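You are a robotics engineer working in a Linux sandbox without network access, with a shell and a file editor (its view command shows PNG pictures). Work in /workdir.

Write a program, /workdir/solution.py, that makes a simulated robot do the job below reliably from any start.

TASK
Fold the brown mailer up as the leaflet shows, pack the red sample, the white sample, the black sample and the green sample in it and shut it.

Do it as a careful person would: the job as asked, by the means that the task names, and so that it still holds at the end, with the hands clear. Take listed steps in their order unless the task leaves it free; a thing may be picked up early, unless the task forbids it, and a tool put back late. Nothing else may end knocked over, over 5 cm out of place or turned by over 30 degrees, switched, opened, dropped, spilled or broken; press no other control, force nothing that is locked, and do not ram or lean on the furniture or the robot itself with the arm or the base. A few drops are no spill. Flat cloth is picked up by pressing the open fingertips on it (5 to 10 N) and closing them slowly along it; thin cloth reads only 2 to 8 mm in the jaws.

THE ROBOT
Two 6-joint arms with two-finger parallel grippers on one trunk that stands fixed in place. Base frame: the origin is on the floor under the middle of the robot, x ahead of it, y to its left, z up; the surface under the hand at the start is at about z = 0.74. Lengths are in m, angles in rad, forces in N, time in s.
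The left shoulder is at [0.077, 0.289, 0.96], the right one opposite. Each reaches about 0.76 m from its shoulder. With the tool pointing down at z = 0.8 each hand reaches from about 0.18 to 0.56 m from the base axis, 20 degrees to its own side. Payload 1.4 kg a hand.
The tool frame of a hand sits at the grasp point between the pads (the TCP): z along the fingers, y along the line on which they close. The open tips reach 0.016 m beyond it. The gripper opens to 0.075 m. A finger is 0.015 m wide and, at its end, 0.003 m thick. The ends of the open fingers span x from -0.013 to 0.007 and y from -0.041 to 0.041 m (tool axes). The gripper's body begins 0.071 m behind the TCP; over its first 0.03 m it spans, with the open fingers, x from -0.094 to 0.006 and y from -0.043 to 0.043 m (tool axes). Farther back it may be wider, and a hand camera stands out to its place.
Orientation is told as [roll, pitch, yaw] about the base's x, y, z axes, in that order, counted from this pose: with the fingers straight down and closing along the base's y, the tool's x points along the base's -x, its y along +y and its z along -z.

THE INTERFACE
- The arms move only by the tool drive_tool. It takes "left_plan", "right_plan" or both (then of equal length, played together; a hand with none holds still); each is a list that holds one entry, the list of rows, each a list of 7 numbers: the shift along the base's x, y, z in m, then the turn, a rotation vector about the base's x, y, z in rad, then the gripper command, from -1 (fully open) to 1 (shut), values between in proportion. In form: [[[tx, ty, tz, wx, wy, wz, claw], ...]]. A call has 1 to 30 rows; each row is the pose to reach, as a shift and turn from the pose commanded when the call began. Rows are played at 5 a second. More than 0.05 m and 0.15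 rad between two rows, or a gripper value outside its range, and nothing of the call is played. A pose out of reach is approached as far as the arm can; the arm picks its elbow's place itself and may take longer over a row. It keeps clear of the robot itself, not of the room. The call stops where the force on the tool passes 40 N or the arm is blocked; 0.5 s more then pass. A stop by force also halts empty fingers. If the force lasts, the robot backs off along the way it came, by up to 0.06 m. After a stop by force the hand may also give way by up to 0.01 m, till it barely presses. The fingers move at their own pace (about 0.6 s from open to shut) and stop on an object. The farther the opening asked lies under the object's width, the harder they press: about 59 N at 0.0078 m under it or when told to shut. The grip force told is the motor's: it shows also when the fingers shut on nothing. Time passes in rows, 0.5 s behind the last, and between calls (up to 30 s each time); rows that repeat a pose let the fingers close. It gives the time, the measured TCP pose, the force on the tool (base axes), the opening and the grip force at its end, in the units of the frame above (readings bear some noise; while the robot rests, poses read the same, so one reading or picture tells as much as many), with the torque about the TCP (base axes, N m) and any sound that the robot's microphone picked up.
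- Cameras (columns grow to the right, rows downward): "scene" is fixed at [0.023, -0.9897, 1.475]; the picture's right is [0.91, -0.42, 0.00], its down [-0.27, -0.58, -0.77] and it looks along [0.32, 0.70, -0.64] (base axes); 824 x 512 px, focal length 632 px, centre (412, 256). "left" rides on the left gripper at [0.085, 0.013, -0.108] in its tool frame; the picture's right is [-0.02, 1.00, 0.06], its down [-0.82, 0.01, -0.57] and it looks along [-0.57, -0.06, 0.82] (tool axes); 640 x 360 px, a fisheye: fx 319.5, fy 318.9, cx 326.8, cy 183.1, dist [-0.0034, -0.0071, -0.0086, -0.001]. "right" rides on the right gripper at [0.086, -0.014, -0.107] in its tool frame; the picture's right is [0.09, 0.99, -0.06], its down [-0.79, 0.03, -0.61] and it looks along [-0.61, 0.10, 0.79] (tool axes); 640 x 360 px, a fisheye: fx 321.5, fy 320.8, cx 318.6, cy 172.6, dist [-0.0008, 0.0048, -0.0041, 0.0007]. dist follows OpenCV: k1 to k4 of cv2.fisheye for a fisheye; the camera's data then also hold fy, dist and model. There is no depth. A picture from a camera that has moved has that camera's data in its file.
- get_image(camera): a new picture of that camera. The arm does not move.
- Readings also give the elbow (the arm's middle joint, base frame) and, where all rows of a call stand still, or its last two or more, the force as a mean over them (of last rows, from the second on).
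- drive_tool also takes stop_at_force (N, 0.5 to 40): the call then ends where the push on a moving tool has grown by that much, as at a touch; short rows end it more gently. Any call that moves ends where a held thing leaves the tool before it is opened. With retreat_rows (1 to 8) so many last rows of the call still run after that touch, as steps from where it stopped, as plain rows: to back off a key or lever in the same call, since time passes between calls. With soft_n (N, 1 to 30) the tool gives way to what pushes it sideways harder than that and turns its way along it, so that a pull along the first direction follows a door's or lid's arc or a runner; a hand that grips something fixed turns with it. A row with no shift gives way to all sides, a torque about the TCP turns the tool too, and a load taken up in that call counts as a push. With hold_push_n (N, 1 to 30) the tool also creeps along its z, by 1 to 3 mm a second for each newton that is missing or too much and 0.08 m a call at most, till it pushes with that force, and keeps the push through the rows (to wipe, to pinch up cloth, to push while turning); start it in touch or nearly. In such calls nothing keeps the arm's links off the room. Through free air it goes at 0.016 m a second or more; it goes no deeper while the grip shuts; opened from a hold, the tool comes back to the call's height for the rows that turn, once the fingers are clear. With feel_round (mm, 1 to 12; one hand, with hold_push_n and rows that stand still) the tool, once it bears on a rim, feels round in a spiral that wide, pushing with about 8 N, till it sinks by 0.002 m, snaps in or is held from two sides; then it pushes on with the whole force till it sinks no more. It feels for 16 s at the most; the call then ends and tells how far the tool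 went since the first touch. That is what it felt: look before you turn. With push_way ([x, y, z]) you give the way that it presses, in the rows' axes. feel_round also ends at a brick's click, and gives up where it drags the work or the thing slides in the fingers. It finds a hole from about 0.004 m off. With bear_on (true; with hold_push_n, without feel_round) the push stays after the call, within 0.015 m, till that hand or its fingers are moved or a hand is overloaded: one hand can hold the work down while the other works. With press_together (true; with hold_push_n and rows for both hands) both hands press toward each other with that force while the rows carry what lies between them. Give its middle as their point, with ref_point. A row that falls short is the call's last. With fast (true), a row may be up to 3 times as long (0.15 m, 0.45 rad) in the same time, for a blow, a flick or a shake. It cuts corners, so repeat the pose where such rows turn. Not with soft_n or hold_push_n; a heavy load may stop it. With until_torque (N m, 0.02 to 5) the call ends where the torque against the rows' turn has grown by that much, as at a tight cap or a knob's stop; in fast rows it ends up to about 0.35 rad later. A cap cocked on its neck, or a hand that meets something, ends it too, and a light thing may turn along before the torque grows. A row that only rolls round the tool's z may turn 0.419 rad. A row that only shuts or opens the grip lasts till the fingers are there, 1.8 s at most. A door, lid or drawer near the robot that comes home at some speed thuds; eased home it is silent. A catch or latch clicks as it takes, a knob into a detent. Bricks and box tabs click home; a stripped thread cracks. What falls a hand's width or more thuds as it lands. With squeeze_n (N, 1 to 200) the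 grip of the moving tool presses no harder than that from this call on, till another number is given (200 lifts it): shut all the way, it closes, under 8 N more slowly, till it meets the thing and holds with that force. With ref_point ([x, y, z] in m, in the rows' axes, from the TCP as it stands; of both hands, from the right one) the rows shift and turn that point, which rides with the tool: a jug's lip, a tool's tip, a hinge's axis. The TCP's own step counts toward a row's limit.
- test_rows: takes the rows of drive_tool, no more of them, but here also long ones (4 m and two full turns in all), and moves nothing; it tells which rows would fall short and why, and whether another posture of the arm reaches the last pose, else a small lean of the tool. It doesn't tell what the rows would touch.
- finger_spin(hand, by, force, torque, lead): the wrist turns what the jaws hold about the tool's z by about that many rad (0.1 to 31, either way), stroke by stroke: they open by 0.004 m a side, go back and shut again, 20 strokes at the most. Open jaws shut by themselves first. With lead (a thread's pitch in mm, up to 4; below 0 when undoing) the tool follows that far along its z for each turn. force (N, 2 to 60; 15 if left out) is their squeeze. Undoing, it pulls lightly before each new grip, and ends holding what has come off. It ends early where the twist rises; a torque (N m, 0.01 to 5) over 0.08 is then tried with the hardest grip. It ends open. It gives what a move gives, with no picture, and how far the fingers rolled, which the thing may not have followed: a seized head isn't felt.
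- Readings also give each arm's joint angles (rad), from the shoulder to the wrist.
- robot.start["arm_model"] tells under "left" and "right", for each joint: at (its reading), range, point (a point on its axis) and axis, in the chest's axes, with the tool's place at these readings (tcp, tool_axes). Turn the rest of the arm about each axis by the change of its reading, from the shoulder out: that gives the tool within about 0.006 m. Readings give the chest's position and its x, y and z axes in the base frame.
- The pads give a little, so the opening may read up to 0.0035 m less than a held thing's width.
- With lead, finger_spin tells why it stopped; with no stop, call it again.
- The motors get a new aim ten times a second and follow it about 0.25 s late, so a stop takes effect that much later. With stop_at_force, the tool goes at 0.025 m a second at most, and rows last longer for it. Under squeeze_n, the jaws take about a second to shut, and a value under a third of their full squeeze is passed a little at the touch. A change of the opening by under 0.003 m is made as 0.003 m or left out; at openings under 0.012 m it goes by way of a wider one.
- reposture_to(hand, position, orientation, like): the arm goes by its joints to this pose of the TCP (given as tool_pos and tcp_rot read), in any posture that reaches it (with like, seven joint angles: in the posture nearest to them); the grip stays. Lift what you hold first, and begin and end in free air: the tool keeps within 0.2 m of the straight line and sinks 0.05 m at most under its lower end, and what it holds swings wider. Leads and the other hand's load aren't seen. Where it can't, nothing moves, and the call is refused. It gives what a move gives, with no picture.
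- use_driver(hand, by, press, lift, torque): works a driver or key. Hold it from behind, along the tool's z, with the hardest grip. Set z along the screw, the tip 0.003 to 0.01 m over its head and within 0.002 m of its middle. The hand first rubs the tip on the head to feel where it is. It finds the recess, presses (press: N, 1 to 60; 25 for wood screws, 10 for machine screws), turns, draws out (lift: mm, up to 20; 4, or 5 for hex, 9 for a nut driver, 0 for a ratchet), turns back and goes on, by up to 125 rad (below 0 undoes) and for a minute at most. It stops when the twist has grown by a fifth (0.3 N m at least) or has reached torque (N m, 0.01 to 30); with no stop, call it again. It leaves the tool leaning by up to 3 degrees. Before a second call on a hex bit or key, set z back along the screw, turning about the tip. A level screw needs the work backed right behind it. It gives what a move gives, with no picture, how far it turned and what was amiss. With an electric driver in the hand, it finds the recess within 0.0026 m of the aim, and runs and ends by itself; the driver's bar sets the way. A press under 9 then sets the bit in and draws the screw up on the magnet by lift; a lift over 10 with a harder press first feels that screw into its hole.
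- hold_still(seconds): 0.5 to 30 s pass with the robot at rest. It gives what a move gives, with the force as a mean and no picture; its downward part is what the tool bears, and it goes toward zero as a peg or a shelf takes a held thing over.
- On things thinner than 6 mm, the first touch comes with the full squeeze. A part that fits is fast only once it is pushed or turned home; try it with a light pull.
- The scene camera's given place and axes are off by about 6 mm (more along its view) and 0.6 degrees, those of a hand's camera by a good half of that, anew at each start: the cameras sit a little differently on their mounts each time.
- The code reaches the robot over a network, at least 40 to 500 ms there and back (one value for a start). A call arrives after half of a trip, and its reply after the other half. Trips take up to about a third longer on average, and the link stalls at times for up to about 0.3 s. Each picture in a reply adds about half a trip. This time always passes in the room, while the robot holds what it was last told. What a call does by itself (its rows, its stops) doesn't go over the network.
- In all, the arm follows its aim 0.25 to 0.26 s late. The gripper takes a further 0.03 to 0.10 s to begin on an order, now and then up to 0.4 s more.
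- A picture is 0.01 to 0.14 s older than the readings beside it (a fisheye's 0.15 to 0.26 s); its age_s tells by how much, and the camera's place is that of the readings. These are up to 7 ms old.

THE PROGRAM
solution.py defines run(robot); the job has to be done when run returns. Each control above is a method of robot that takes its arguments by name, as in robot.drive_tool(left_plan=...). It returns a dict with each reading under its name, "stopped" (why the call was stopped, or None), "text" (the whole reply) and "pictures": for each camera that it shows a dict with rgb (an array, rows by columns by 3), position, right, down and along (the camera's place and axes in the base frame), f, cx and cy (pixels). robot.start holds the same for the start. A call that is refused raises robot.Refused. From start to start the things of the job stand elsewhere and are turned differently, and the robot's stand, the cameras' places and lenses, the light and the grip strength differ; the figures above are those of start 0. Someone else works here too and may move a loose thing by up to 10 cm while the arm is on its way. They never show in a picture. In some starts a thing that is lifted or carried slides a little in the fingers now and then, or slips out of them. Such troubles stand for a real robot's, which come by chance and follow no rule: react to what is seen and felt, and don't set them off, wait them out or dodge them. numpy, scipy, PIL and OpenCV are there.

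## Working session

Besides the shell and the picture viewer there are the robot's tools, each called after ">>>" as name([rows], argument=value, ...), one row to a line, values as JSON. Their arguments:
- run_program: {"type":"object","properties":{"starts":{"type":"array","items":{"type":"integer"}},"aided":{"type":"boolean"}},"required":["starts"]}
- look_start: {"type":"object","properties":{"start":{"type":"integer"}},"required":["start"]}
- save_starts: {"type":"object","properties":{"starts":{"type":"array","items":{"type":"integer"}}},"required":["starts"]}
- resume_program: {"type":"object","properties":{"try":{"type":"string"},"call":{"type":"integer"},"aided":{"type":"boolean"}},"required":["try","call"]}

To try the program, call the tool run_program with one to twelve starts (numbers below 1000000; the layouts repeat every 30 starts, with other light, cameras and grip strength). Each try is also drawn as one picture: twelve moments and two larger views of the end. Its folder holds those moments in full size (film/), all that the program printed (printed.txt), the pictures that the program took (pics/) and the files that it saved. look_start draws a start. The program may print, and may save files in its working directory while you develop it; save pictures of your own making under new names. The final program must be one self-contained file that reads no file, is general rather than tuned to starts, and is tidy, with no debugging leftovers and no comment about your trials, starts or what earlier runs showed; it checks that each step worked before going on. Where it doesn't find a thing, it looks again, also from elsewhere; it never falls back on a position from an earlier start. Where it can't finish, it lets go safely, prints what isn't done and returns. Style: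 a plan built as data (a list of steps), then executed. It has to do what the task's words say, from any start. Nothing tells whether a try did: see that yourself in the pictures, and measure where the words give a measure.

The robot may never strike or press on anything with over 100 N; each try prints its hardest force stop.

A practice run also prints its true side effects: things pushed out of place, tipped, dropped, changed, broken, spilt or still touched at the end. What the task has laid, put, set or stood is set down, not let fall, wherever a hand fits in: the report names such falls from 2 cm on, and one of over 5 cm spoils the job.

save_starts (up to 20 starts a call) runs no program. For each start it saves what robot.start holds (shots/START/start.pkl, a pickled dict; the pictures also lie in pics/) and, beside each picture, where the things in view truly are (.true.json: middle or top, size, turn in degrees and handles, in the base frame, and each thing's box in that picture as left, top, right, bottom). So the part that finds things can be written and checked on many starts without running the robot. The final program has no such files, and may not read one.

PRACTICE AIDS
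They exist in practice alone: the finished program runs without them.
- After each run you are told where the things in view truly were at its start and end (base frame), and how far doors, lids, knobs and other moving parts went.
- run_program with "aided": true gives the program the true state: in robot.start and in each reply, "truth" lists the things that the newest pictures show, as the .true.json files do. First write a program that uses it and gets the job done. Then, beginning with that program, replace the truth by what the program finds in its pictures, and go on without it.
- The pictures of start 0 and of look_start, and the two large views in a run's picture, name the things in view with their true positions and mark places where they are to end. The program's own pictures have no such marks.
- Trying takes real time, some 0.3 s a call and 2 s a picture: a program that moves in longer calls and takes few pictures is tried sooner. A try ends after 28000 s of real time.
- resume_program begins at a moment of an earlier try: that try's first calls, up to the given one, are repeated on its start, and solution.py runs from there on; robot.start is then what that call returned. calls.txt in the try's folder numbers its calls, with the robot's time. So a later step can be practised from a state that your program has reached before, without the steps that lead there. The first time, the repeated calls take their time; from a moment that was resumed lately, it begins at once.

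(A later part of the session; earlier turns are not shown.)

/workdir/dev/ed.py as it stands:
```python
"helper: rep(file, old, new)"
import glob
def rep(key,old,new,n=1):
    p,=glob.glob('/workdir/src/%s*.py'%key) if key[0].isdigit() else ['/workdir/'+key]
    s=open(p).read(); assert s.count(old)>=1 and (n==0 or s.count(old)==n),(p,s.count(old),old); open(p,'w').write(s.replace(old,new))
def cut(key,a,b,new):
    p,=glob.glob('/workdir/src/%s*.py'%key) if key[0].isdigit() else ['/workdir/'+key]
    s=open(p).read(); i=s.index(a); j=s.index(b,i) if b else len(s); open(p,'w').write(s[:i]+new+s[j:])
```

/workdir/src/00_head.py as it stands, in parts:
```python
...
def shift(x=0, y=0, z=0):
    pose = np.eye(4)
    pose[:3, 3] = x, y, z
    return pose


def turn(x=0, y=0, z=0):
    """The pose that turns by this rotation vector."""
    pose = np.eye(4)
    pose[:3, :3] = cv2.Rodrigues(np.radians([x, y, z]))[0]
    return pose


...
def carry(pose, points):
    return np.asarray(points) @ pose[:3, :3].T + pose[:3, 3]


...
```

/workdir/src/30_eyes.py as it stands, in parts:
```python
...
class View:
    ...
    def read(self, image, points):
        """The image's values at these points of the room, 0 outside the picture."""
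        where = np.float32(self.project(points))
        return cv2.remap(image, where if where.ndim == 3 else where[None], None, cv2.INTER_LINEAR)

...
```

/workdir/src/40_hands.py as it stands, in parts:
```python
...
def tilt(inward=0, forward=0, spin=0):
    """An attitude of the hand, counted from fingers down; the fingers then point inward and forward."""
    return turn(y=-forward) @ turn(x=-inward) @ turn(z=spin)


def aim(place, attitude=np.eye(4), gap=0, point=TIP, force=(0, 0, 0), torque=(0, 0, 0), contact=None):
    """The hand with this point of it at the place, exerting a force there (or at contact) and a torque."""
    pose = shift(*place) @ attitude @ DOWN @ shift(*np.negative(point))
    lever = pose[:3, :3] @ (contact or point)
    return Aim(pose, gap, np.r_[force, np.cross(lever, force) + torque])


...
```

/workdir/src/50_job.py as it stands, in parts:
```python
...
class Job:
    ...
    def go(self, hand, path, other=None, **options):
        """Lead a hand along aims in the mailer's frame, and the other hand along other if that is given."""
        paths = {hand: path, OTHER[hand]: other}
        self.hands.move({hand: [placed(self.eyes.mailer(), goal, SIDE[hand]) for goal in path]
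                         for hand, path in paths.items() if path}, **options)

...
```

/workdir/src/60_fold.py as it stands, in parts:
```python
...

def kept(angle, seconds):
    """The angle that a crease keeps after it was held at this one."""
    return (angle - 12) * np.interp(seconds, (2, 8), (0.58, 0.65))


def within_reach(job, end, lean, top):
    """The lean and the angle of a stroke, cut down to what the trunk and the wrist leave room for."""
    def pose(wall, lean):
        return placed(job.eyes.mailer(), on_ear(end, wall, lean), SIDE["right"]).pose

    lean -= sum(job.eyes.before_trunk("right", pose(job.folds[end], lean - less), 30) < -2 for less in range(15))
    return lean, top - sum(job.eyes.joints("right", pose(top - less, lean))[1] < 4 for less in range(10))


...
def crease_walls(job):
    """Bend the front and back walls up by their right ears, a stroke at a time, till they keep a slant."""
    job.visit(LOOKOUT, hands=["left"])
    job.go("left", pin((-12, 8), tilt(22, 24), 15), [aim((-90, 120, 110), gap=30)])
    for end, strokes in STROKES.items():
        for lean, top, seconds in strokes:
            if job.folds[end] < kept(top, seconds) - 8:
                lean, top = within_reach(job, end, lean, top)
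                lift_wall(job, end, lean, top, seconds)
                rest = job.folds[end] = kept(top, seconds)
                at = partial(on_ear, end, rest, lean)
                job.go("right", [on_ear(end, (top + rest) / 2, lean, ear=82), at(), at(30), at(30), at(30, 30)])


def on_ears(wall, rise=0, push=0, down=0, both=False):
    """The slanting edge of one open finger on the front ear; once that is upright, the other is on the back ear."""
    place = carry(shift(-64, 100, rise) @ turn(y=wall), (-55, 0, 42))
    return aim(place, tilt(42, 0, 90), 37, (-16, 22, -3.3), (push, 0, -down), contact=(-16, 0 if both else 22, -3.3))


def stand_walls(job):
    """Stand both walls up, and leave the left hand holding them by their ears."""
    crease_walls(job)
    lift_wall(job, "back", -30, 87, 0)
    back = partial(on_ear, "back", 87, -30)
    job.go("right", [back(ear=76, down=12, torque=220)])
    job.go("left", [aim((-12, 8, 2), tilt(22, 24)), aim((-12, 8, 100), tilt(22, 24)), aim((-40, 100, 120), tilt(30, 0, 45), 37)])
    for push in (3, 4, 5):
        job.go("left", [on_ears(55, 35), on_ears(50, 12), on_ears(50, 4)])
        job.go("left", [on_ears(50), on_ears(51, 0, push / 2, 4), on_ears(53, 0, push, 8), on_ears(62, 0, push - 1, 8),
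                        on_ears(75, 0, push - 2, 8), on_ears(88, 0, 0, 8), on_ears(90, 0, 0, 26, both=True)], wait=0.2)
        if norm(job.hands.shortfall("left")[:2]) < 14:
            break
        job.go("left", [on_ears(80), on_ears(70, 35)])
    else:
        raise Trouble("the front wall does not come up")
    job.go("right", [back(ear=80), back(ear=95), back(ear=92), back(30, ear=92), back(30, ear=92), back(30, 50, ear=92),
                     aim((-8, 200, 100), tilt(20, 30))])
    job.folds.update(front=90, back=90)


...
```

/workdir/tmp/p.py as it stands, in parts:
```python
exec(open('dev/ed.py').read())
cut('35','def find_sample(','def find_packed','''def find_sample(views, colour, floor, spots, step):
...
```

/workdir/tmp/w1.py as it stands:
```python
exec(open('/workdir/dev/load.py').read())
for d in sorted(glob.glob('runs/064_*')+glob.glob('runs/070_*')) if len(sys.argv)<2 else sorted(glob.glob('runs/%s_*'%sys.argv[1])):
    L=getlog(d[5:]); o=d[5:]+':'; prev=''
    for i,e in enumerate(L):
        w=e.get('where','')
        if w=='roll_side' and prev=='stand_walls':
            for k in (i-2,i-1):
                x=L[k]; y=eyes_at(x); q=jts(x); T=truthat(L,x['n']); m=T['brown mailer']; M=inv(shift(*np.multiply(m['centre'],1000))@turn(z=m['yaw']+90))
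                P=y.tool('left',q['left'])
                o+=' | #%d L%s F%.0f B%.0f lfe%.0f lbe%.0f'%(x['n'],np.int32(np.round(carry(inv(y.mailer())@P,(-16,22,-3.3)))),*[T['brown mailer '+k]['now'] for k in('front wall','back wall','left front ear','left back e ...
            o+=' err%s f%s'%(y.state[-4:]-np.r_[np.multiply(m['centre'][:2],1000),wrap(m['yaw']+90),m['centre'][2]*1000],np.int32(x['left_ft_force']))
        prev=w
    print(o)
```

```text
truly, at the end (base frame, m): brown mailer middle [0.396, -0.005, 0.737], turned -101.0 degrees; red sample middle [0.551, 0.313, 0.744], turned -170.0 degrees; brown mailer inside top [0.4, -0.005, 0.738], turned -101.0 degrees; white sample middle [0.372, 0.326, 0.744], turned 93.0 degrees; black sample middle [0.528, -0.313, 0.744], turned 147.0 degrees; green sample middle [0.433, -0.364, 0.744], turned 55.0 degrees; brown mailer right inner wall middle [0.367, -0.16, 0.782], turned to 78.4 degrees (shut 90.0, open 0.0); brown mailer right wall top middle [0.365, -0.17, 0.752], turned to 22.6 degrees (shut 90.0, open 0.0); brown mailer left front ear middle [0.356, 0.108, 0.778], turned to 83.3 degrees (shut 90.0, open 0.0); brown mailer right front ear middle [0.318, -0.091, 0.778], turned to 90.1 degrees (shut 90.0, open 0.0); brown mailer right outer wall middle [0.371, -0.137, 0.743], turned to 11.9 degrees (shut 90.0, open 0.0); brown mailer left inner wall middle [0.434, 0.193, 0.751], turned to 6.6 degrees (shut 90.0, open 0.0); white spirit bottle middle [0.354, 0.516, 0.858], turned 0.0 degrees; brown mailer left wall top middle [0.428, 0.162, 0.738], turned to 16.4 degrees (shut 90.0, open 0.0); brown mailer right back ear middle [0.441, -0.119, 0.778], turned to 81.4 degrees (shut 90.0, open 0.0); brown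 mailer left outer wall middle [0.422, 0.128, 0.737], turned to 0.4 degrees (shut 90.0, open 0.0)
truly, parts that move: brown mailer right front ear turns from 90 (shut) to 0 (open) degrees: -0 at the start, -0 to 95 on the way, 90.1 at the end; brown mailer front wall turns from 90 (shut) to 0 (open) degrees: 0 at the start, 0 to 88.9 on the way, 51.5 at the end; brown mailer left front ear turns from 90 (shut) to 0 (open) degrees: -0 at the start, -0 to 103 on the way, 83.3 at the end; brown mailer left wall top turns from 90 (shut) to 0 (open) degrees: 0 at the start, 0 to 39.6 on the way, 16.4 at the end; brown mailer left inner wall turns from 90 (shut) to 0 (open) degrees: 0 at the start, 0 to 22.3 on the way, 6.6 at the end; brown mailer left outer wall turns from 90 (shut) to 0 (open) degrees: 0 at the start, 0 to 0.9 on the way, 0.4 at the end; brown mailer right outer wall turns from 90 (shut) to 0 (open) degrees: 0 at the start, -0.1 to 90.3 on the way, 11.9 at the end; brown mailer right wall top turns from 90 (shut) to 0 (open) degrees: 0 at the start, 0 to 71.1 on the way, 22.6 at the end
stand the walls up and lock the right side: the tabs of the right side
stand the walls up and lock the right side: stopped in row 9 (right ha
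stand the walls up and lock the right side: the front wall does not co
stand the walls up and lock the right side: the tabs of the right side
Not done: stand the walls up and lock the right side; lock the left side; set th

start 14: the program ran to its end; ended at 501 s after 235 calls; force stops 2, the hardest at 43 N; side effects: none; picture: runs/071_start14/film.png
truly, at the start (base frame, m): brown mailer middle [0.29, 0.071, 0.739], turned -95.0 degrees; red sample middle [0.384, 0.421, 0.746], turned -54.0 degrees; brown mailer inside top [0.294, 0.071, 0.74], turned -95.0 degrees; white sample middle [0.257, -0.21, 0.746], turned -96.0 degrees; black sample middle [0.365, -0.186, 0.746], turned -16.0 degrees; green sample middle [0.433, 0.299, 0.746], turned -67.0 degrees; brown mailer right outer wall middle [0.277, -0.063, 0.739], turned to 0.0 degrees (shut 90.0, open 0.0); brown mailer right wall top middle [0.274, -0.098, 0.739], turned to 0.0 degrees (shut 90.0, open 0.0); brown mailer right inner wall middle [0.271, -0.132, 0.739], turned to 0.0 degrees (shut 90.0, open 0.0); brown mailer right front ear middle [0.184, -0.048, 0.739], turned to -0.0 degrees (shut 90.0, open 0.0); brown mailer right back ear middle [0.372, -0.066, 0.739], turned to 0.0 degrees (shut 90.0, open 0.0); brown mailer left outer wall middle [0.302, 0.206, 0.739], turned to 0.0 degrees (shut 90.0, open 0.0); brown mailer left wall top middle [0.305, 0.24, 0.739], turned to 0.0 degrees (shut 90.0, open 0.0); brown mailer left front ear middle [0.208, 0.208, 0.739], turned to -0.0 degrees (shut 90.0, open 0.0); brown mailer left inner wall middle [0.308, 0.275, 0.739], turned to 0.0 degrees (shut 90.0, open 0.0); brown mailer left back ear middle [0.395, 0.191,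 0.739], turned to 0.0 degrees (shut 90.0, open 0.0)
truly, at the end (base frame, m): brown mailer middle [0.385, 0.055, 0.739], turned -90.0 degrees; red sample middle [0.384, 0.421, 0.746], turned -54.0 degrees; brown mailer inside top [0.389, 0.055, 0.74], turned -90.0 degrees; white sample middle [0.356, -0.357, 0.746], turned -96.0 degrees; black sample middle [0.265, -0.316, 0.746], turned -96.0 degrees; green sample middle [0.506, 0.343, 0.746], turned -67.0 degrees; brown mailer left front ear middle [0.32, 0.156, 0.781], turned to 89.0 degrees (shut 90.0, open 0.0); brown mailer left inner wall middle [0.386, 0.259, 0.744], turned to 6.2 degrees (shut 90.0, open 0.0); brown mailer left wall top middle [0.386, 0.225, 0.739], turned to 2.9 degrees (shut 90.0, open 0.0); brown mailer left outer wall middle [0.386, 0.19, 0.739], turned to 0.0 degrees (shut 90.0, open 0.0); brown mailer right wall top middle [0.383, -0.098, 0.782], turned to 35.7 degrees (shut 90.0, open 0.0); brown mailer right inner wall middle [0.383, -0.076, 0.806], turned to 63.6 degrees (shut 90.0, open 0.0); brown mailer right front ear middle [0.317, -0.052, 0.78], turned to 74.7 degrees (shut 90.0, open 0.0); brown mailer left back ear middle [0.458, 0.155, 0.78], turned to 89.8 degrees (shut 90.0, open 0.0); brown mailer front wall middle [0.298, 0.056, 0.761], turned to 44.1 degrees (shut 90.0, open 0.0); brown mailer right outer wall middle [0.384, -0.073, 0.759], turned to 38.7 degrees (shut 90.0, open 0.0)
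truly, parts that move: brown mailer right outer wall turns from 90 (shut) to 0 (open) degrees: 0 at the start, 0 to 90.5 on the way, 38.7 at the end; brown mailer right wall top turns from 90 (shut) to 0 (open) degrees: 0 at the start, 0 to 69.1 on the way, 35.7 at the end; brown mailer right inner wall turns from 90 (shut) to 0 (open) degrees: 0 at the start, 0 to 122.6 on the way, 63.6 at the end; brown mailer right front ear turns from 90 (shut) to 0 (open) degrees: -0 at the start, -0 to 91.5 on the way, 74.7 at the end; brown mailer right back ear turns from 90 (shut) to 0 (open) degrees: 0 at the start, 0 to 90.2 on the way, 78.4 at the end; brown mailer left outer wall turns from 90 (shut) to 0 (open) degrees: 0 at the start, -0.1 to 3.4 on the way, 0 at the end; brown mailer left wall top turns from 90 (shut) to 0 (open) degrees: 0 at the start, -5.4 to 38 on the way, 2.9 at the end; brown mailer left front ear turns from 90 (shut) to 0 (open) degrees: -0 at the start, -0 to 94.7 on the way, 89 at the end
stand the walls up and lock the right side: the tabs of the right side
stand the walls up and lock the right side: stopped in row 9 (right ha
stand the walls up and lock the right side: the front wall does not co
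stand the walls up and lock the right side: the front ear is not in th
Not done: stand the walls up and lock the right side; lock the left side; set th

start 15: the program ran to its end; ended at 506 s after 225 calls; force stops 3, the hardest at 112 N; side effects: none; picture: runs/071_start15/film.png
truly, at the start (base frame, m): brown mailer middle [0.282, -0.006, 0.75], turned -98.0 degrees; red sample middle [0.395, -0.234, 0.757], turned 172.0 degrees; brown mailer inside top [0.286, -0.006, 0.751], turned -98.0 degrees; white sample middle [0.403, -0.384, 0.757], turned -145.0 degrees; black sample middle [0.498, 0.257, 0.757], turned -149.0 degrees; green sample middle [0.252, 0.331, 0.757], turned 80.0 degrees; brown mailer right back ear middle [0.358, -0.146, 0.75], turned to 0.0 degrees (shut 90.0, open 0.0); brown mailer right outer wall middle [0.264, -0.139, 0.75], turned to 0.0 degrees (shut 90.0, open 0.0); brown mailer left outer wall middle [0.301, 0.128, 0.75], turned to 0.0 degrees (shut 90.0, open 0.0); brown mailer right wall top middle [0.26, -0.174, 0.75], turned to 0.0 degrees (shut 90.0, open 0.0); brown mailer left wall top middle [0.305, 0.163, 0.75], turned to 0.0 degrees (shut 90.0, open 0.0); brown mailer right inner wall middle [0.255, -0.208, 0.75], turned to 0.0 degrees (shut 90.0, open 0.0); brown mailer left back ear middle [0.393, 0.109, 0.75], turned to 0.0 degrees (shut 90.0, open 0.0); brown mailer left inner wall middle [0.31, 0.197, 0.75], turned to 0.0 degrees (shut 90.0, open 0.0); brown mailer left front ear middle [0.206, 0.134, 0.75], turned to -0.0 degrees (shut 90.0, open 0.0); brown mailer back wall middle [0.377, -0.019, 0.75], turned to -0.0 degrees (shut 90.0, open 0.0)
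truly, at the end (base frame, m): brown mailer middle [0.28, 0.012, 0.75], turned -95.0 degrees; red sample middle [0.279, -0.374, 0.757], turned 92.0 degrees; brown mailer inside top [0.284, 0.012, 0.751], turned -95.0 degrees; white sample middle [0.403, -0.384, 0.757], turned -145.0 degrees; black sample middle [0.498, 0.257, 0.757], turned -149.0 degrees; green sample middle [0.252, 0.331, 0.757], turned 80.0 degrees; brown mailer left inner wall middle [0.299, 0.213, 0.761], turned to 5.5 degrees (shut 90.0, open 0.0); brown mailer right wall top middle [0.267, -0.139, 0.795], turned to 30.6 degrees (shut 90.0, open 0.0); brown mailer right inner wall middle [0.269, -0.114, 0.816], turned to 71.8 degrees (shut 90.0, open 0.0); brown mailer left front ear middle [0.23, 0.125, 0.79], turned to 74.2 degrees (shut 90.0, open 0.0); brown mailer left wall top middle [0.296, 0.181, 0.75], turned to 13.3 degrees (shut 90.0, open 0.0); brown mailer right outer wall middle [0.269, -0.114, 0.771], turned to 42.1 degrees (shut 90.0, open 0.0); brown mailer left outer wall middle [0.293, 0.146, 0.75], turned to 0.1 degrees (shut 90.0, open 0.0); brown mailer right back ear middle [0.351, -0.101, 0.787], turned to 77.9 degrees (shut 90.0, open 0.0); brown mailer right front ear middle [0.212, -0.082, 0.791], turned to 89.6 degrees (shut 90.0, open 0.0); brown mailer left back ear middle [0.37, 0.108, 0.788], turned to 82.1 degrees (shut 90.0, open 0.0)
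truly, parts that move: brown mailer right back ear turns from 90 (shut) to 0 (open) degrees: 0 at the start, 0 to 128.5 on the way, 77.9 at the end; brown mailer right outer wall turns from 90 (shut) to 0 (open) degrees: 0 at the start, 0 to 90.4 on the way, 42.1 at the end; brown mailer left outer wall turns from 90 (shut) to 0 (open) degrees: 0 at the start, -1.5 to 2.9 on the way, 0.1 at the end; brown mailer right wall top turns from 90 (shut) to 0 (open) degrees: 0 at the start, 0 to 66.4 on the way, 30.6 at the end; brown mailer left wall top turns from 90 (shut) to 0 (open) degrees: 0 at the start, 0 to 39.5 on the way, 13.3 at the end; brown mailer right inner wall turns from 90 (shut) to 0 (open) degrees: 0 at the start, 0 to 120.8 on the way, 71.8 at the end; brown mailer left back ear turns from 90 (shut) to 0 (open) degrees: 0 at the start, 0 to 98.8 on the way, 82.1 at the end; brown mailer left inner wall turns from 90 (shut) to 0 (open) degrees: 0 at the start, 0 to 22.3 on the way, 5.5 at the end
stand the walls up and lock the right side: the tabs of the right side
stand the walls up and lock the right side: stopped in row 9 (right ha
stand the walls up and lock the right side: the tabs of the right side
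stand the walls up and lock the right side: stopped in row 10 (right h
Not done: stand the walls up and lock the right side; lock the left side; set th

start 16: the program ran to its end; ended at 580 s after 222 calls; force stops 0; side effects: none; picture: runs/071_start16/film.png
truly, at the start (base frame, m): brown mailer middle [0.371, 0.135, 0.747], turned -84.0 degrees; red sample middle [0.418, 0.43, 0.754], turned 26.0 degrees; brown mailer inside top [0.375, 0.135, 0.748], turned -84.0 degrees; white sample middle [0.504, -0.138, 0.754], turned -66.0 degrees; black sample middle [0.584, 0.415, 0.754], turned -100.0 degrees; green sample middle [0.38, -0.239, 0.754], turned 178.0 degrees; brown mailer right front ear middle [0.291, -0.003, 0.747], turned to -0.0 degrees (shut 90.0, open 0.0); brown mailer right outer wall middle [0.385, 0.001, 0.747], turned to 0.0 degrees (shut 90.0, open 0.0); brown mailer right wall top middle [0.389, -0.034, 0.747], turned to 0.0 degrees (shut 90.0, open 0.0); brown mailer front wall middle [0.276, 0.125, 0.747], turned to 0.0 degrees (shut 90.0, open 0.0); brown mailer right inner wall middle [0.393, -0.068, 0.747], turned to 0.0 degrees (shut 90.0, open 0.0); brown mailer left front ear middle [0.264, 0.253, 0.747], turned to -0.0 degrees (shut 90.0, open 0.0); brown mailer left wall top middle [0.353, 0.304, 0.747], turned to 0.0 degrees (shut 90.0, open 0.0); brown mailer left outer wall middle [0.357, 0.269, 0.747], turned to 0.0 degrees (shut 90.0, open 0.0); brown mailer right back ear middle [0.478, 0.017, 0.747], turned to 0.0 degrees (shut 90.0, open 0.0); brown mailer left inner wall middle [0.35, 0.338, 0.747], turned to 0.0 degrees (shut 90.0, open 0.0)
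truly, at the end (base frame, m): brown mailer middle [0.392, 0.082, 0.747], turned -85.0 degrees; red sample middle [0.462, 0.436, 0.754], turned 26.0 degrees; brown mailer inside top [0.396, 0.083, 0.748], turned -85.0 degrees; white sample middle [0.522, -0.225, 0.754], turned 16.0 degrees; black sample middle [0.584, 0.415, 0.754], turned -100.0 degrees; green sample middle [0.402, -0.298, 0.754], turned -142.0 degrees; brown mailer left front ear middle [0.321, 0.177, 0.789], turned to 89.2 degrees (shut 90.0, open 0.0); brown mailer left inner wall middle [0.373, 0.285, 0.754], turned to 5.9 degrees (shut 90.0, open 0.0); brown mailer left wall top middle [0.376, 0.252, 0.747], turned to 5.5 degrees (shut 90.0, open 0.0); brown mailer left outer wall middle [0.38, 0.217, 0.747], turned to 0.1 degrees (shut 90.0, open 0.0); glue bottle middle [0.383, -0.425, 0.833], turned -26.0 degrees; brown mailer left back ear middle [0.457, 0.19, 0.787], turned to 86.4 degrees (shut 90.0, open 0.0); brown mailer front wall middle [0.307, 0.075, 0.771], turned to 49.1 degrees (shut 90.0, open 0.0); brown mailer right inner wall middle [0.405, -0.063, 0.803], turned to 60.5 degrees (shut 90.0, open 0.0); brown mailer right wall top middle [0.406, -0.08, 0.775], turned to 42.6 degrees (shut 90.0, open 0.0); brown mailer right front ear middle [0.339, -0.029, 0.788], turned to 76.4 degrees (shut 90.0, open 0.0)
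truly, parts that move: brown mailer right front ear turns from 90 (shut) to 0 (open) degrees: -0 at the start, -0 to 90.4 on the way, 76.4 at the end; brown mailer right outer wall turns from 90 (shut) to 0 (open) degrees: 0 at the start, 0 to 90.4 on the way, 22.8 at the end; brown mailer right wall top turns from 90 (shut) to 0 (open) degrees: 0 at the start, -0.1 to 82.5 on the way, 42.6 at the end; brown mailer front wall turns from 90 (shut) to 0 (open) degrees: 0 at the start, 0 to 85.7 on the way, 49.1 at the end; brown mailer right inner wall turns from 90 (shut) to 0 (open) degrees: 0 at the start, 0 to 120.9 on the way, 60.5 at the end; brown mailer left front ear turns from 90 (shut) to 0 (open) degrees: -0 at the start, -0 to 97.7 on the way, 89.2 at the end; brown mailer left wall top turns from 90 (shut) to 0 (open) degrees: 0 at the start, -2.6 to 40.8 on the way, 5.5 at the end; brown mailer left outer wall turns from 90 (shut) to 0 (open) degrees: 0 at the start, -0.1 to 3.8 on the way, 0.1 at the end
stand the walls up and lock the right side: the tabs of the right side
stand the walls up and lock the right side: the front wall does not co
stand the walls up and lock the right side: the front ear is not in th
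stand the walls up and lock the right side: the front ear is not in th
Not done: stand the walls up and lock the right side; lock the left side; set th

start 20: the program ran to its end; ended at 527 s after 215 calls; force stops 0; side effects: none; picture: runs/071_start20/film.png
truly, at the start (base frame, m): brown mailer middle [0.36, -0.091, 0.732], turned -94.0 degrees; red sample middle [0.654, 0.041, 0.739], turned 7.0 degrees; brown mailer inside top [0.364, -0.092, 0.733], turned -94.0 degrees; white sample middle [0.482, -0.351, 0.739], turned -74.0 degrees; black sample middle [0.443, -0.503, 0.739], turned 165.0 degrees; green sample middle [0.549, 0.252, 0.739], turned -143.0 degrees; white spirit bottle middle [0.37, -0.67, 0.853], turned -7.0 degrees; brown mailer right inner wall middle [0.347, -0.295, 0.732], turned to 0.0 degrees (shut 90.0, open 0.0); brown mailer right wall top middle [0.349, -0.261, 0.732], turned to 0.0 degrees (shut 90.0, open 0.0); brown mailer right front ear middle [0.258, -0.214, 0.732], turned to -0.0 degrees (shut 90.0, open 0.0); brown mailer left inner wall middle [0.373, 0.112, 0.732], turned to 0.0 degrees (shut 90.0, open 0.0); brown mailer right outer wall middle [0.351, -0.226, 0.732], turned to 0.0 degrees (shut 90.0, open 0.0); brown mailer left wall top middle [0.371, 0.078, 0.732], turned to 0.0 degrees (shut 90.0, open 0.0); brown mailer right back ear middle [0.446, -0.226, 0.732], turned to 0.0 degrees (shut 90.0, open 0.0)
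truly, at the end (base frame, m): brown mailer middle [0.408, -0.015, 0.732], turned -91.0 degrees; red sample middle [0.469, 0.342, 0.739], turned -6.0 degrees; brown mailer inside top [0.412, -0.015, 0.733], turned -91.0 degrees; white sample middle [0.482, -0.351, 0.739], turned -74.0 degrees; black sample middle [0.443, -0.503, 0.739], turned 165.0 degrees; green sample middle [0.549, 0.252, 0.739], turned -143.0 degrees; brown mailer right inner wall middle [0.405, -0.18, 0.78], turned to 57.6 degrees (shut 90.0, open 0.0); brown mailer right front ear middle [0.336, -0.119, 0.772], turned to 79.2 degrees (shut 90.0, open 0.0); brown mailer right wall top middle [0.405, -0.182, 0.747], turned to 29.7 degrees (shut 90.0, open 0.0); brown mailer left inner wall middle [0.412, 0.187, 0.745], turned to 6.6 degrees (shut 90.0, open 0.0); brown mailer left front ear middle [0.34, 0.087, 0.773], turned to 89.8 degrees (shut 90.0, open 0.0); brown mailer right outer wall middle [0.406, -0.149, 0.738], turned to 11.8 degrees (shut 90.0, open 0.0); brown mailer left wall top middle [0.411, 0.155, 0.733], turned to 15.3 degrees (shut 90.0, open 0.0); brown mailer left outer wall middle [0.41, 0.12, 0.732], turned to -0.0 degrees (shut 90.0, open 0.0); brown mailer right back ear middle [0.476, -0.119, 0.773], turned to 82.7 degrees (shut 90.0, open 0.0); brown mailer front wall middle [0.32, -0.013, 0.751], turned to 38.2 degrees (shut 90.0, open 0.0)
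truly, parts that move: brown mailer right inner wall turns from 90 (shut) to 0 (open) degrees: 0 at the start, 0 to 116.4 on the way, 57.6 at the end; brown mailer right wall top turns from 90 (shut) to 0 (open) degrees: 0 at the start, 0 to 69.6 on the way, 29.7 at the end; brown mailer right front ear turns from 90 (shut) to 0 (open) degrees: -0 at the start, -0 to 92 on the way, 79.2 at the end; brown mailer left inner wall turns from 90 (shut) to 0 (open) degrees: 0 at the start, 0 to 22.6 on the way, 6.6 at the end; brown mailer right outer wall turns from 90 (shut) to 0 (open) degrees: 0 at the start, 0 to 90.4 on the way, 11.8 at the end; brown mailer left wall top turns from 90 (shut) to 0 (open) degrees: 0 at the start, -0.1 to 38.1 on the way, 15.3 at the end; brown mailer right back ear turns from 90 (shut) to 0 (open) degrees: 0 at the start, 0 to 90.8 on the way, 82.7 at the end; brown mailer front wall turns from 90 (shut) to 0 (open) degrees: 0 at the start, 0 to 85.8 on the way, 38.2 at the end
stand the walls up and lock the right side: the tabs of the right side
stand the walls up and lock the right side: the front wall does not co
stand the walls up and lock the right side: the mailer was not seen
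stand the walls up and lock the right side: the mailer was not seen
Not done: stand the walls up and lock the right side; lock the left side; set th

start 24: the program ran to its end; ended at 99 s after 52 calls; force stops 0; side effects: none; picture: runs/071_start24/film.png
truly, at the start (base frame, m): brown mailer middle [0.372, 0.151, 0.738], turned -93.0 degrees; red sample middle [0.58, 0.446, 0.746], turned 89.0 degrees; brown mailer inside top [0.376, 0.15, 0.74], turned -93.0 degrees; white sample middle [0.516, -0.102, 0.746], turned 59.0 degrees; black sample middle [0.414, -0.187, 0.746], turned 12.0 degrees; green sample middle [0.313, 0.452, 0.746], turned 160.0 degrees; brown mailer right front ear middle [0.272, 0.026, 0.738], turned to -0.0 degrees (shut 90.0, open 0.0); brown mailer left wall top middle [0.38, 0.32, 0.738], turned to 0.0 degrees (shut 90.0, open 0.0); brown mailer left inner wall middle [0.382, 0.355, 0.738], turned to 0.0 degrees (shut 90.0, open 0.0); brown mailer left front ear middle [0.284, 0.283, 0.738], turned to -0.0 degrees (shut 90.0, open 0.0); brown mailer left outer wall middle [0.378, 0.285, 0.738], turned to 0.0 degrees (shut 90.0, open 0.0); brown mailer right inner wall middle [0.363, -0.053, 0.738], turned to 0.0 degrees (shut 90.0, open 0.0); brown mailer right wall top middle [0.365, -0.019, 0.738], turned to 0.0 degrees (shut 90.0, open 0.0); brown mailer right outer wall middle [0.366, 0.016, 0.738], turned to 0.0 degrees (shut 90.0, open 0.0); brown mailer left back ear middle [0.472, 0.275, 0.738], turned to 0.0 degrees (shut 90.0, open 0.0); brown mailer front wall middle [0.277, 0.155, 0.738], turned to 0.0 degrees (shut 90.0, open 0.0)
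truly, at the end (base frame, m): brown mailer middle [0.372, 0.151, 0.738], turned -93.0 degrees; red sample middle [0.58, 0.446, 0.746], turned 89.0 degrees; brown mailer inside top [0.376, 0.15, 0.74], turned -93.0 degrees; white sample middle [0.516, -0.102, 0.746], turned 59.0 degrees; black sample middle [0.502, -0.245, 0.746], turned -69.0 degrees; green sample middle [0.313, 0.452, 0.746], turned 160.0 degrees; brown mailer left front ear middle [0.284, 0.283, 0.738], turned to -0.0 degrees (shut 90.0, open 0.0); brown mailer left outer wall middle [0.378, 0.285, 0.738], turned to 0.0 degrees (shut 90.0, open 0.0); brown mailer front wall middle [0.277, 0.155, 0.738], turned to 0.0 degrees (shut 90.0, open 0.0); brown mailer left wall top middle [0.38, 0.32, 0.738], turned to 0.0 degrees (shut 90.0, open 0.0); wood stain tin middle [0.383, -0.417, 0.796], turned 2.0 degrees; brown mailer left inner wall middle [0.382, 0.355, 0.738], turned to 0.0 degrees (shut 90.0, open 0.0); brown mailer left back ear middle [0.472, 0.275, 0.738], turned to 0.0 degrees (shut 90.0, open 0.0); brown mailer right inner wall middle [0.363, -0.053, 0.738], turned to 0.0 degrees (shut 90.0, open 0.0); brown mailer back wall middle [0.468, 0.146, 0.738], turned to -0.0 degrees (shut 90.0, open 0.0); brown mailer right front ear middle [0.272, 0.026, 0.738], turned to -0.0 degrees (shut 90.0, open 0.0)
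truly, parts that move: brown mailer right front ear turns from 90 (shut) to 0 (open) degrees: -0 at the start, -0 to -0 on the way, -0 at the end; brown mailer left wall top turns from 90 (shut) to 0 (open) degrees: 0 at the start, 0 to 0 on the way, 0 at the end; brown mailer left inner wall turns from 90 (shut) to 0 (open) degrees: 0 at the start, 0 to 0 on the way, 0 at the end; brown mailer left front ear turns from 90 (shut) to 0 (open) degrees: -0 at the start, -0 to -0 on the way, -0 at the end; brown mailer left outer wall turns from 90 (shut) to 0 (open) degrees: 0 at the start, 0 to 0 on the way, 0 at the end; brown mailer right inner wall turns from 90 (shut) to 0 (open) degrees: 0 at the start, 0 to 0 on the way, 0 at the end; brown mailer right wall top turns from 90 (shut) to 0 (open) degrees: 0 at the start, 0 to 0 on the way, 0 at the end; brown mailer right outer wall turns from 90 (shut) to 0 (open) degrees: 0 at the start, 0 to 0 on the way, 0 at the end
move samples out of the way: no way to take the white sample
move samples out of the way: no way to take the white sample
move samples out of the way: no way to take the white sample
move samples out of the way: no way to take the white sample
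Not done: move samples out of the way; slide the mailer between the hands; look

start 25: the program ran to its end; ended at 609 s after 232 calls; force stops 0; side effects: none; picture: runs/071_start25/film.png
truly, at the start (base frame, m): brown mailer middle [0.404, 0.026, 0.739], turned -59.0 degrees; red sample middle [0.368, -0.313, 0.747], turned -40.0 degrees; brown mailer inside top [0.407, 0.029, 0.741], turned -59.0 degrees; white sample middle [0.414, 0.471, 0.747], turned -147.0 degrees; black sample middle [0.499, 0.374, 0.747], turned -89.0 degrees; green sample middle [0.516, -0.257, 0.747], turned 64.0 degrees; brown mailer front wall middle [0.322, -0.023, 0.739], turned to 0.0 degrees (shut 90.0, open 0.0); brown mailer right front ear middle [0.39, -0.132, 0.739], turned to -0.0 degrees (shut 90.0, open 0.0); brown mailer left outer wall middle [0.333, 0.142, 0.739], turned to 0.0 degrees (shut 90.0, open 0.0); brown mailer left wall top middle [0.315, 0.171, 0.739], turned to 0.0 degrees (shut 90.0, open 0.0); brown mailer left inner wall middle [0.297, 0.201, 0.739], turned to 0.0 degrees (shut 90.0, open 0.0); brown mailer left front ear middle [0.256, 0.087, 0.739], turned to -0.0 degrees (shut 90.0, open 0.0); brown mailer right outer wall middle [0.474, -0.089, 0.739], turned to 0.0 degrees (shut 90.0, open 0.0); brown mailer left back ear middle [0.417, 0.185, 0.739], turned to 0.0 degrees (shut 90.0, open 0.0); brown mailer right wall top middle [0.492, -0.119, 0.739], turned to 0.0 degrees (shut 90.0, open 0.0); brown mailer right inner wall middle [0.51, -0.148, 0.739], turned to 0.0 degrees (shut 90.0, open 0.0)
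truly, at the end (base frame, m): brown mailer middle [0.34, 0.039, 0.739], turned -95.0 degrees; red sample middle [0.385, -0.344, 0.747], turned -40.0 degrees; brown mailer inside top [0.344, 0.038, 0.741], turned -95.0 degrees; white sample middle [0.414, 0.471, 0.747], turned -147.0 degrees; black sample middle [0.499, 0.374, 0.747], turned -89.0 degrees; green sample middle [0.516, -0.257, 0.747], turned 64.0 degrees; brown mailer left front ear middle [0.309, 0.152, 0.773], turned to 70.4 degrees (shut 90.0, open 0.0); brown mailer left inner wall middle [0.358, 0.239, 0.755], turned to 7.1 degrees (shut 90.0, open 0.0); brown mailer left wall top middle [0.355, 0.208, 0.741], turned to 17.0 degrees (shut 90.0, open 0.0); brown mailer left outer wall middle [0.352, 0.173, 0.74], turned to 0.3 degrees (shut 90.0, open 0.0); brown mailer right wall top middle [0.331, -0.061, 0.804], turned to 69.9 degrees (shut 90.0, open 0.0); brown mailer left back ear middle [0.424, 0.142, 0.779], turned to 69.0 degrees (shut 90.0, open 0.0); brown mailer right front ear middle [0.292, -0.057, 0.773], turned to 89.6 degrees (shut 90.0, open 0.0); brown mailer right outer wall middle [0.331, -0.064, 0.771], turned to 89.8 degrees (shut 90.0, open 0.0); brown mailer right inner wall middle [0.331, -0.057, 0.774], turned to 109.1 degrees (shut 90.0, open 0.0); brown mailer front wall middle [0.273, 0.045, 0.77], turned to 83.4 degrees (shut 90.0, open 0.0)
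truly, parts that move: brown mailer front wall turns from 90 (shut) to 0 (open) degrees: 0 at the start, 0 to 85.3 on the way, 83.4 at the end; brown mailer right front ear turns from 90 (shut) to 0 (open) degrees: -0 at the start, -0 to 90.3 on the way, 89.6 at the end; brown mailer left outer wall turns from 90 (shut) to 0 (open) degrees: 0 at the start, 0 to 3.2 on the way, 0.3 at the end; brown mailer left wall top turns from 90 (shut) to 0 (open) degrees: 0 at the start, 0 to 40.4 on the way, 17 at the end; brown mailer left inner wall turns from 90 (shut) to 0 (open) degrees: 0 at the start, 0 to 22.9 on the way, 7.1 at the end; brown mailer left front ear turns from 90 (shut) to 0 (open) degrees: -0 at the start, -0 to 96.5 on the way, 70.4 at the end; brown mailer right outer wall turns from 90 (shut) to 0 (open) degrees: 0 at the start, 0 to 90.4 on the way, 89.8 at the end; brown mailer left back ear turns from 90 (shut) to 0 (open) degrees: 0 at the start, 0 to 97 on the way, 69 at the end
stand the walls up and lock the right side: the tabs of the right side
stand the walls up and lock the right side: the tabs of the right side
stand the walls up and lock the right side: the front ear is not in th
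stand the walls up and lock the right side: the front ear is not in th
Not done: stand the walls up and lock the right side; lock the left side; set th
```

```bash
cd /workdir && dev/o | grep -v "spy .* True"
```

```text
16:18
== 071_start3
!! stand the walls up and lock the right side: the tabs of the right side have not clicked ho
!! stand the walls up and lock the right side: the front wall does not come up
!! stand the walls up and lock the right side: the tabs of the right side have not clicked ho
   fit 0.06 [377.3  12.3   2. ]
   fit 0.65 [318.5   8.3  -9.5]
!! stand the walls up and lock the right side: the tabs of the right side have not clicked ho
#248 543s 10 stand the walls u
#248 543s 10 stand the walls up and l | [319   8  -9 736] err[-22.5   2.3  -1.5   2.6] F54 B33 lbe75 lT14 rfe77 rO12 rT11 rI76
== 071_start4
   spy green False None true [393. 466. -45. 739.]
!! move samples out of the way: the green sample is not where it was seen
#56 102s 1 move samples out of
   #171 stopped in row 10 (right hand): the force on the tool passed its limit at 40 N (
!! stand the walls up and lock the right side: the tabs of the right side have not clicked ho
!! stand the walls up and lock the right side: the front wall does not come up
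!! stand the walls up and lock the right side: the front ear is not in the fingers
   fit 0.58 [379.9  81.7   2.4]
!! stand the walls up and lock the right side: the front ear is not in the fingers
#238 530s 10 stand the walls u
#238 530s 10 stand the walls up and l | [380  82   2 733] err[11.9 -4.3  0.4  0.7] F46 B37 lT-1 rfe58 rbe84 rO12 rT32 rI72
== 071_start5
   gauge right back ear 96 true 89.8
#118 239s 8 fold the right bac
!! stand the walls up and lock the right side: the tabs of the right side have not clicked ho
!! stand the walls up and lock the right side: the back ear is not in the fingers
   fit 0.61 [392.8   1.7  -1. ]
!! stand the walls up and lock the right side: the tabs of the right side have not clicked ho
   fit 0.61 [394.6   1.5  -0.7]
!! stand the walls up and lock the right side: the tabs of the right side have not clicked ho
#253 571s 10 stand the walls u
#253 571s 10 stand the walls up and l | [395   2  -1 750] err[0.6 0.5 0.3 1.9] F51 B45 lfe70 lbe80 rbe83 rO12 rT30 rI73
== 071_start7
   fit 0.09 [372.7 -30.4  60.7]
   fit 0.11 [353.3 -10.7  39.9]
#92 165s 2 slide the mailer be
   gauge right back ear 96 true 89.8
#149 287s 8 fold the right bac
   #185 stopped in row 11 (right hand): the force on the tool passed its limit at 43 N (
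!! stand the walls up and lock the right side: the tabs of the right side have not clicked ho
!! stand the walls up and lock the right side: the back ear is not in the fingers
   fit 0.42 [397.3  -5.    1.2]
   fit 0.65 [397.6 -10.1   1.6]
!! stand the walls up and lock the right side: the tabs of the right side have not clicked ho
   fit 0.50 [403.9 -24.9   0.5]
   fit 0.53 [404.  -26.6   0.5]
!! stand the walls up and lock the right side: the back ear is not in the fingers
#266 576s 10 stand the walls u
#266 576s 10 stand the walls up and l | [404 -27   0 746] err[  2.  -31.6   0.5   0.2] F53 B45 lfe77 lbe78 rbe84 rO12 rT30 rI60
== 071_start8
#32 55s 1 move samples out of 
!! stand the walls up and lock the right side: the tabs of the right side have not clicked ho
!! stand the walls up and lock the right side: the front wall does not come up
   fit 0.35 [389.2  -2.4   5.7]
   fit 0.18 [387.    7.3   9.7]
!! stand the walls up and lock the right side: the front ear is not in the fingers
   fit 0.36 [391.6  -2.3   5.4]
   fit 0.24 [389.2   7.    9.6]
!! stand the walls up and lock the right side: the front ear is not in the fingers
#199 440s 10 stand the walls u
#199 440s 10 stand the walls up and l | [392  -2   5 749] err[ 23.6 -28.3   0.4   1. ] F46 B32 lfe82 lT13 rbe70 rO12 rI68
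== 071_start13
#21 29s 0 find the mailer and 
   fit 0.13 [384.1  -0.6   4.1]
#42 78s 2 slide the mailer bet
!! stand the walls up and lock the right side: the tabs of the right side have not clicked ho
   #161 stopped in row 9 (right hand): the force on the tool passed its limit at 48 N (t
!! stand the walls up and lock the right side: stopped in row 9 (right hand): the force on th
   fit 0.63 [382.8   2.6  -3.3]
!! stand the walls up and lock the right side: the front wall does not come up
   fit 0.34 [391.1  -2.5  -9.2]
   fit 0.34 [391.1  -2.4  -9.7]
!! stand the walls up and lock the right side: the tabs of the right side have not clicked ho
#236 605s 10 stand the walls u
#236 605s 10 stand the walls up and l | [391  -2 -10 740] err[-4.9  2.6  1.3  2.6] F52 B44 lfe83 lbe86 rbe81 rO12 rT23 rI78
== 071_start14
#54 106s 1 move samples out of
   #168 stopped in row 10 (right hand): the force on the tool passed its limit at 40 N (
!! stand the walls up and lock the right side: the tabs of the right side have not clicked ho
   #192 stopped in row 9 (right hand): the force on the tool passed its limit at 43 N (t
!! stand the walls up and lock the right side: stopped in row 9 (right hand): the force on th
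!! stand the walls up and lock the right side: the front wall does not come up
   fit 0.48 [390.3  41.5  -2.1]
   fit 0.49 [390.6  45.9  -2. ]
!! stand the walls up and lock the right side: the front ear is not in the fingers
#235 501s 10 stand the walls u
#235 501s 10 stand the walls up and l | [391  46  -2 739] err[ 5.6 -9.1 -2.   0.2] F44 B34 lT3 rfe75 rbe78 rO39 rT36 rI64
== 071_start15
   gauge left front ear 96 true 89.9
#74 134s 4 fold the left front
!! stand the walls up and lock the right side: the tabs of the right side have not clicked ho
   #163 stopped in row 9 (right hand): the force on the tool passed its limit at 49 N (t
!! stand the walls up and lock the right side: stopped in row 9 (right hand): the force on th
   #198 stopped in row 2 (left hand): the force on the tool passed its limit at 112 N (t
!! stand the walls up and lock the right side: the tabs of the right side have not clicked ho
   fit 0.15 [367.1   1.9  -2.4]
   fit 0.45 [286.1   1.2  -1.7]
   #218 stopped in row 10 (right hand): the force on the tool passed its limit at 51 N (
!! stand the walls up and lock the right side: stopped in row 10 (right hand): the force on t
#225 506s 10 stand the walls u
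#225 506s 10 stand the walls up and l | [286   1  -2 753] err[  6.1 -10.8   3.3   2.6] F53 B23 lfe74 lbe82 lT13 rbe78 rO42 rT31 rI72
== 071_start16
!! stand the walls up and lock the right side: the tabs of the right side have not clicked ho
!! stand the walls up and lock the right side: the front wall does not come up
   fit 0.56 [402.7  77.5   4.2]
!! stand the walls up and lock the right side: the front ear is not in the fingers
   fit 0.60 [404.1  76.8   5.1]
!! stand the walls up and lock the right side: the front ear is not in the fingers
#222 580s 10 stand the walls u
#222 580s 10 stand the walls up and l | [404  77   5 746] err[12.1 -5.2  0.1 -0.6] F49 B32 lbe86 lT6 rfe76 rbe75 rO23 rT43 rI60
== 071_start20
#32 70s 1 move samples out of 
   gauge left front ear 96 true 89.9
#74 148s 4 fold the left front
   gauge left back ear 96 true 89.5
#80 167s 5 fold the left back 
!! stand the walls up and lock the right side: the tabs of the right side have not clicked ho
   fit 0.57 [392.7  -3.5   0.5]
   #171 stopped in row 9 (right hand): the held thing left the tool; the commanded pose 
!! stand the walls up and lock the right side: the front wall does not come up
   fit 0.18 [402.4  -7.4  -3.1]
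   fit 0.18 [405.5 -37.3  -1.1]
!! stand the walls up and lock the right side: the mailer was not seen
   fit 0.17 [402.5  -8.6  -2.8]
   fit 0.17 [404.9 -37.8  -1. ]
!! stand the walls up and lock the right side: the mailer was not seen
#215 526s 10 stand the walls u
#215 526s 10 stand the walls up and l | [393  -4   0 734] err[-15.3  11.5   1.5   1.6] F38 B39 rfe79 rbe83 rO12 rT30 rI58
== 071_start24
!! move samples out of the way: no way to take the white sample
!! move samples out of the way: no way to take the white sample
!! move samples out of the way: no way to take the white sample
!! move samples out of the way: no way to take the white sample
#52 99s 1 move samples out of 
#52 99s 1 move samples out of the  | [371 149  -3 739] err[-1.3 -1.7  0.5  1. ]
== 071_start25
!! stand the walls up and lock the right side: the tabs of the right side have not clicked ho
!! stand the walls up and lock the right side: the tabs of the right side have not clicked ho
   fit 0.42 [384.7  36.9  -5.2]
   fit 0.49 [387.2  66.3  -5.3]
!! stand the walls up and lock the right side: the front ear is not in the fingers
   fit 0.51 [387.4  72.6  -4.8]
   fit 0.50 [387.4  72.7  -4.9]
!! stand the walls up and lock the right side: the front ear is not in the fingers
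#232 609s 10 stand the walls u
#232 609s 10 stand the walls up and l | [387  73  -5 742] err[47.4 33.6  0.2  2.6] F83 B34 lfe70 lbe69 rbe115 rO90 rT70 rI109
```

```bash
cd /workdir && python tmp/w1.py 071 | cut -c1-170; dev/tr 071_start20 131 143 | cut -c1-110;  dev/tr 071_start15 194 200 | cut -c1-160
```

```text
071_start13: | #130 L[-24 102  53] F45 B81 lfe92 lbe93 | #131 L[-25 102  53] F84 B82 lfe93 lbe94 err[0.1 2.2 0.9 3.6] f[-2  0 25] | #214 L[-16 104  53] F40 B89 lfe90 lbe8
071_start14: | #156 L[-26 103  55] F46 B81 lfe91 lbe89 | #157 L[-26 101  56] F82 B82 lfe93 lbe91 err[-0.3 -0.7 -1.   0.2] f[-2  0 27]
071_start15: | #134 L[-28 103  51] F49 B81 lfe90 lbe91 | #135 L[-29 103  51] F88 B82 lfe90 lbe91 err[-1.6 -1.2  0.1  2.6] f[-1  0 25] | #182 L[-22 108  50] F51 B29 lfe77 
071_start16: | #149 L[-23 103  55] F46 B81 lfe92 lbe89 | #150 L[-24 102  55] F86 B81 lfe92 lbe89 err[-1.1  1.1  0.3 -0.6] f[-1  0 25]
071_start20: | #134 L[-27 103  52] F46 B81 lfe91 lbe91 | #135 L[-26 103  53] F86 B82 lfe90 lbe92 err[-0.4  1.3 -0.   1.6] f[-3  0 25]
071_start24:
071_start25: | #141 L[-25 102  53] F44 B82 lfe90 lbe90 | #142 L[-25 102  53] F84 B83 lfe91 lbe90 err[-0.8 -0.8 -0.1  2.6] f[-1  0 25] | #184 L[-27 106  50] F85 B44 lfe80 
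071_start3: | #116 L[-28 103  52] F47 B81 lfe90 lbe91 | #117 L[-28 104  51] F86 B82 lfe90 lbe91 err[ 1.2 -2.7  0.5  2.6] f[ 0  0 25] | #178 L[-20 104  50] F51 B31 lfe84 l
071_start4: | #158 L[-24 101  56] F43 B82 lfe91 lbe90 | #159 L[-23 100  58] F81 B83 lfe93 lbe92 err[2.4 0.5 0.7 0.7] f[-4  0 28]
071_start5: | #149 L[-25 104  53] F48 B82 lfe91 lbe92 | #150 L[-25 103  53] F87 B82 lfe92 lbe93 err[-0.3  0.2 -0.2  1.9] f[-3  0 26] | #200 L[-23 106  51] F49 B90 lfe82 l
071_start7: | #180 L[-27 104  51] F47 B81 lfe90 lbe90 | #181 L[-27 103  51] F87 B82 lfe90 lbe90 err[-1.4 -1.7  0.2  0.2] f[-3  0 26] | #229 L[-24 105  51] F51 B92 lfe75 l
071_start8: | #127 L[-27 102  53] F46 B82 lfe91 lbe90 | #128 L[-27 101  53] F86 B82 lfe92 lbe91 err[-0.7  0.2 -0.4  1. ] f[-2  0 26]

131 stand_wal R 30,-108,29 g2 F0,-1,11  |
132 stand_wal L -39,102,121 g37  |
133 stand_wal L -46,73,73 g37  |
134 stand_wal L -5,77,49 g36 F-4,1,27  |
135 stand_wal R -7,-200,101 g0  | F86
136 roll_side R -8,-94,67 g72  | rT56 rI37 rO90 rfe90 rbe90
137 roll_side R -9,-91,7 g34  | rI87 rT70
138 make_up_h L -4,76,51 g35 F-1,-1,25  |
139 make_up_h  |
140 make_up_h  |
141 make_up_h  |
142 roll_side R -9,-102,7 g8  | rI111
143 roll_side R -15,-104,-3 g9 F-2,3,23  |

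194 make_up_h L -6,86,37 g37 F3,0,21 R -1,-107,12 g22  | M(333,8,750,-20,0)
195 roll_side R 6,-112,13 g6 F5,-4,3  | M(334,9,750,-18,0) rbe89 rT44
196 roll_side R 5,-119,-2 g9 F-1,2,24  | rbe92 rO36 rI74 B8 rT37
197 roll_side L -13,87,35 g37 F2,0,21 R -3,-109,10 g23  | M(323,9,750,-21,0) rbe105 B12
198 roll_side L -28,99,8 g37 R -1,-113,12 g2 stopped in row 2 (left hand): the force on the tool passed its limit a | M(293,-2,751,-6,1) rbe91 lT10 rO43 B8
199 start_afr L -28,99,8 g37  |
200 start_afr  |
```

```bash
cd /workdir && python - <<'E'
exec(open('dev/ed.py').read())
cut('60','def kept','def within_reach','''def kept(end, angle, seconds):
    """The angle that a wall keeps after it was held at this one. The lid weighs on the back wall."""
    return (angle - (8 if end == "front" else 17)) * np.interp(seconds, (2, 8), (0.58, 0.63))


''')
rep('60','kept(top, seconds)','kept(end, top, seconds)',2)
cut('60','def on_ears','def stand_walls','''def on_ears(wall, rise=0, push=0, down=0):
    """The slanting edge of one open finger on the front ear."""
    place = carry(shift(-64, 100, rise) @ turn(y=wall), (-55, 0, 42))
    return aim(place, tilt(42, 0, 90), 37, (-16, 22, -3.3), (push, 0, -down))


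def across_ears(gap, down):
    """The slanting edges of both fingers on the ears of the upright walls. Closing draws the walls in."""
    return aim((0, 100, 47 + gap / 4.6), tilt(42, 0, 90), gap, (-16, 0, -3.3), (0, 0, -down))


''')
rep('60','on_ears(90, 0, 0, 26, both=True)], wait=0.2)','across_ears(37, 20)], wait=0.2)')
rep('60','''    job.go("right", [back(ear=80),''','''    job.go("left", [across_ears(gap, 20) for gap in (33, 29, 25)], wait=0.4)
    job.go("right", [back(ear=80),''')
E
grep -h "^#.* 9 curl" runs/071_start{4,15,14}/out.txt | cut -c1-30; dev/build from=071_start15:109 last=11
```

```text
#133 261s 9 curl the right sid
#109 221s 9 curl the right sid
#131 254s 9 curl the right sid
resume runs/071_start15 109 step 10
```

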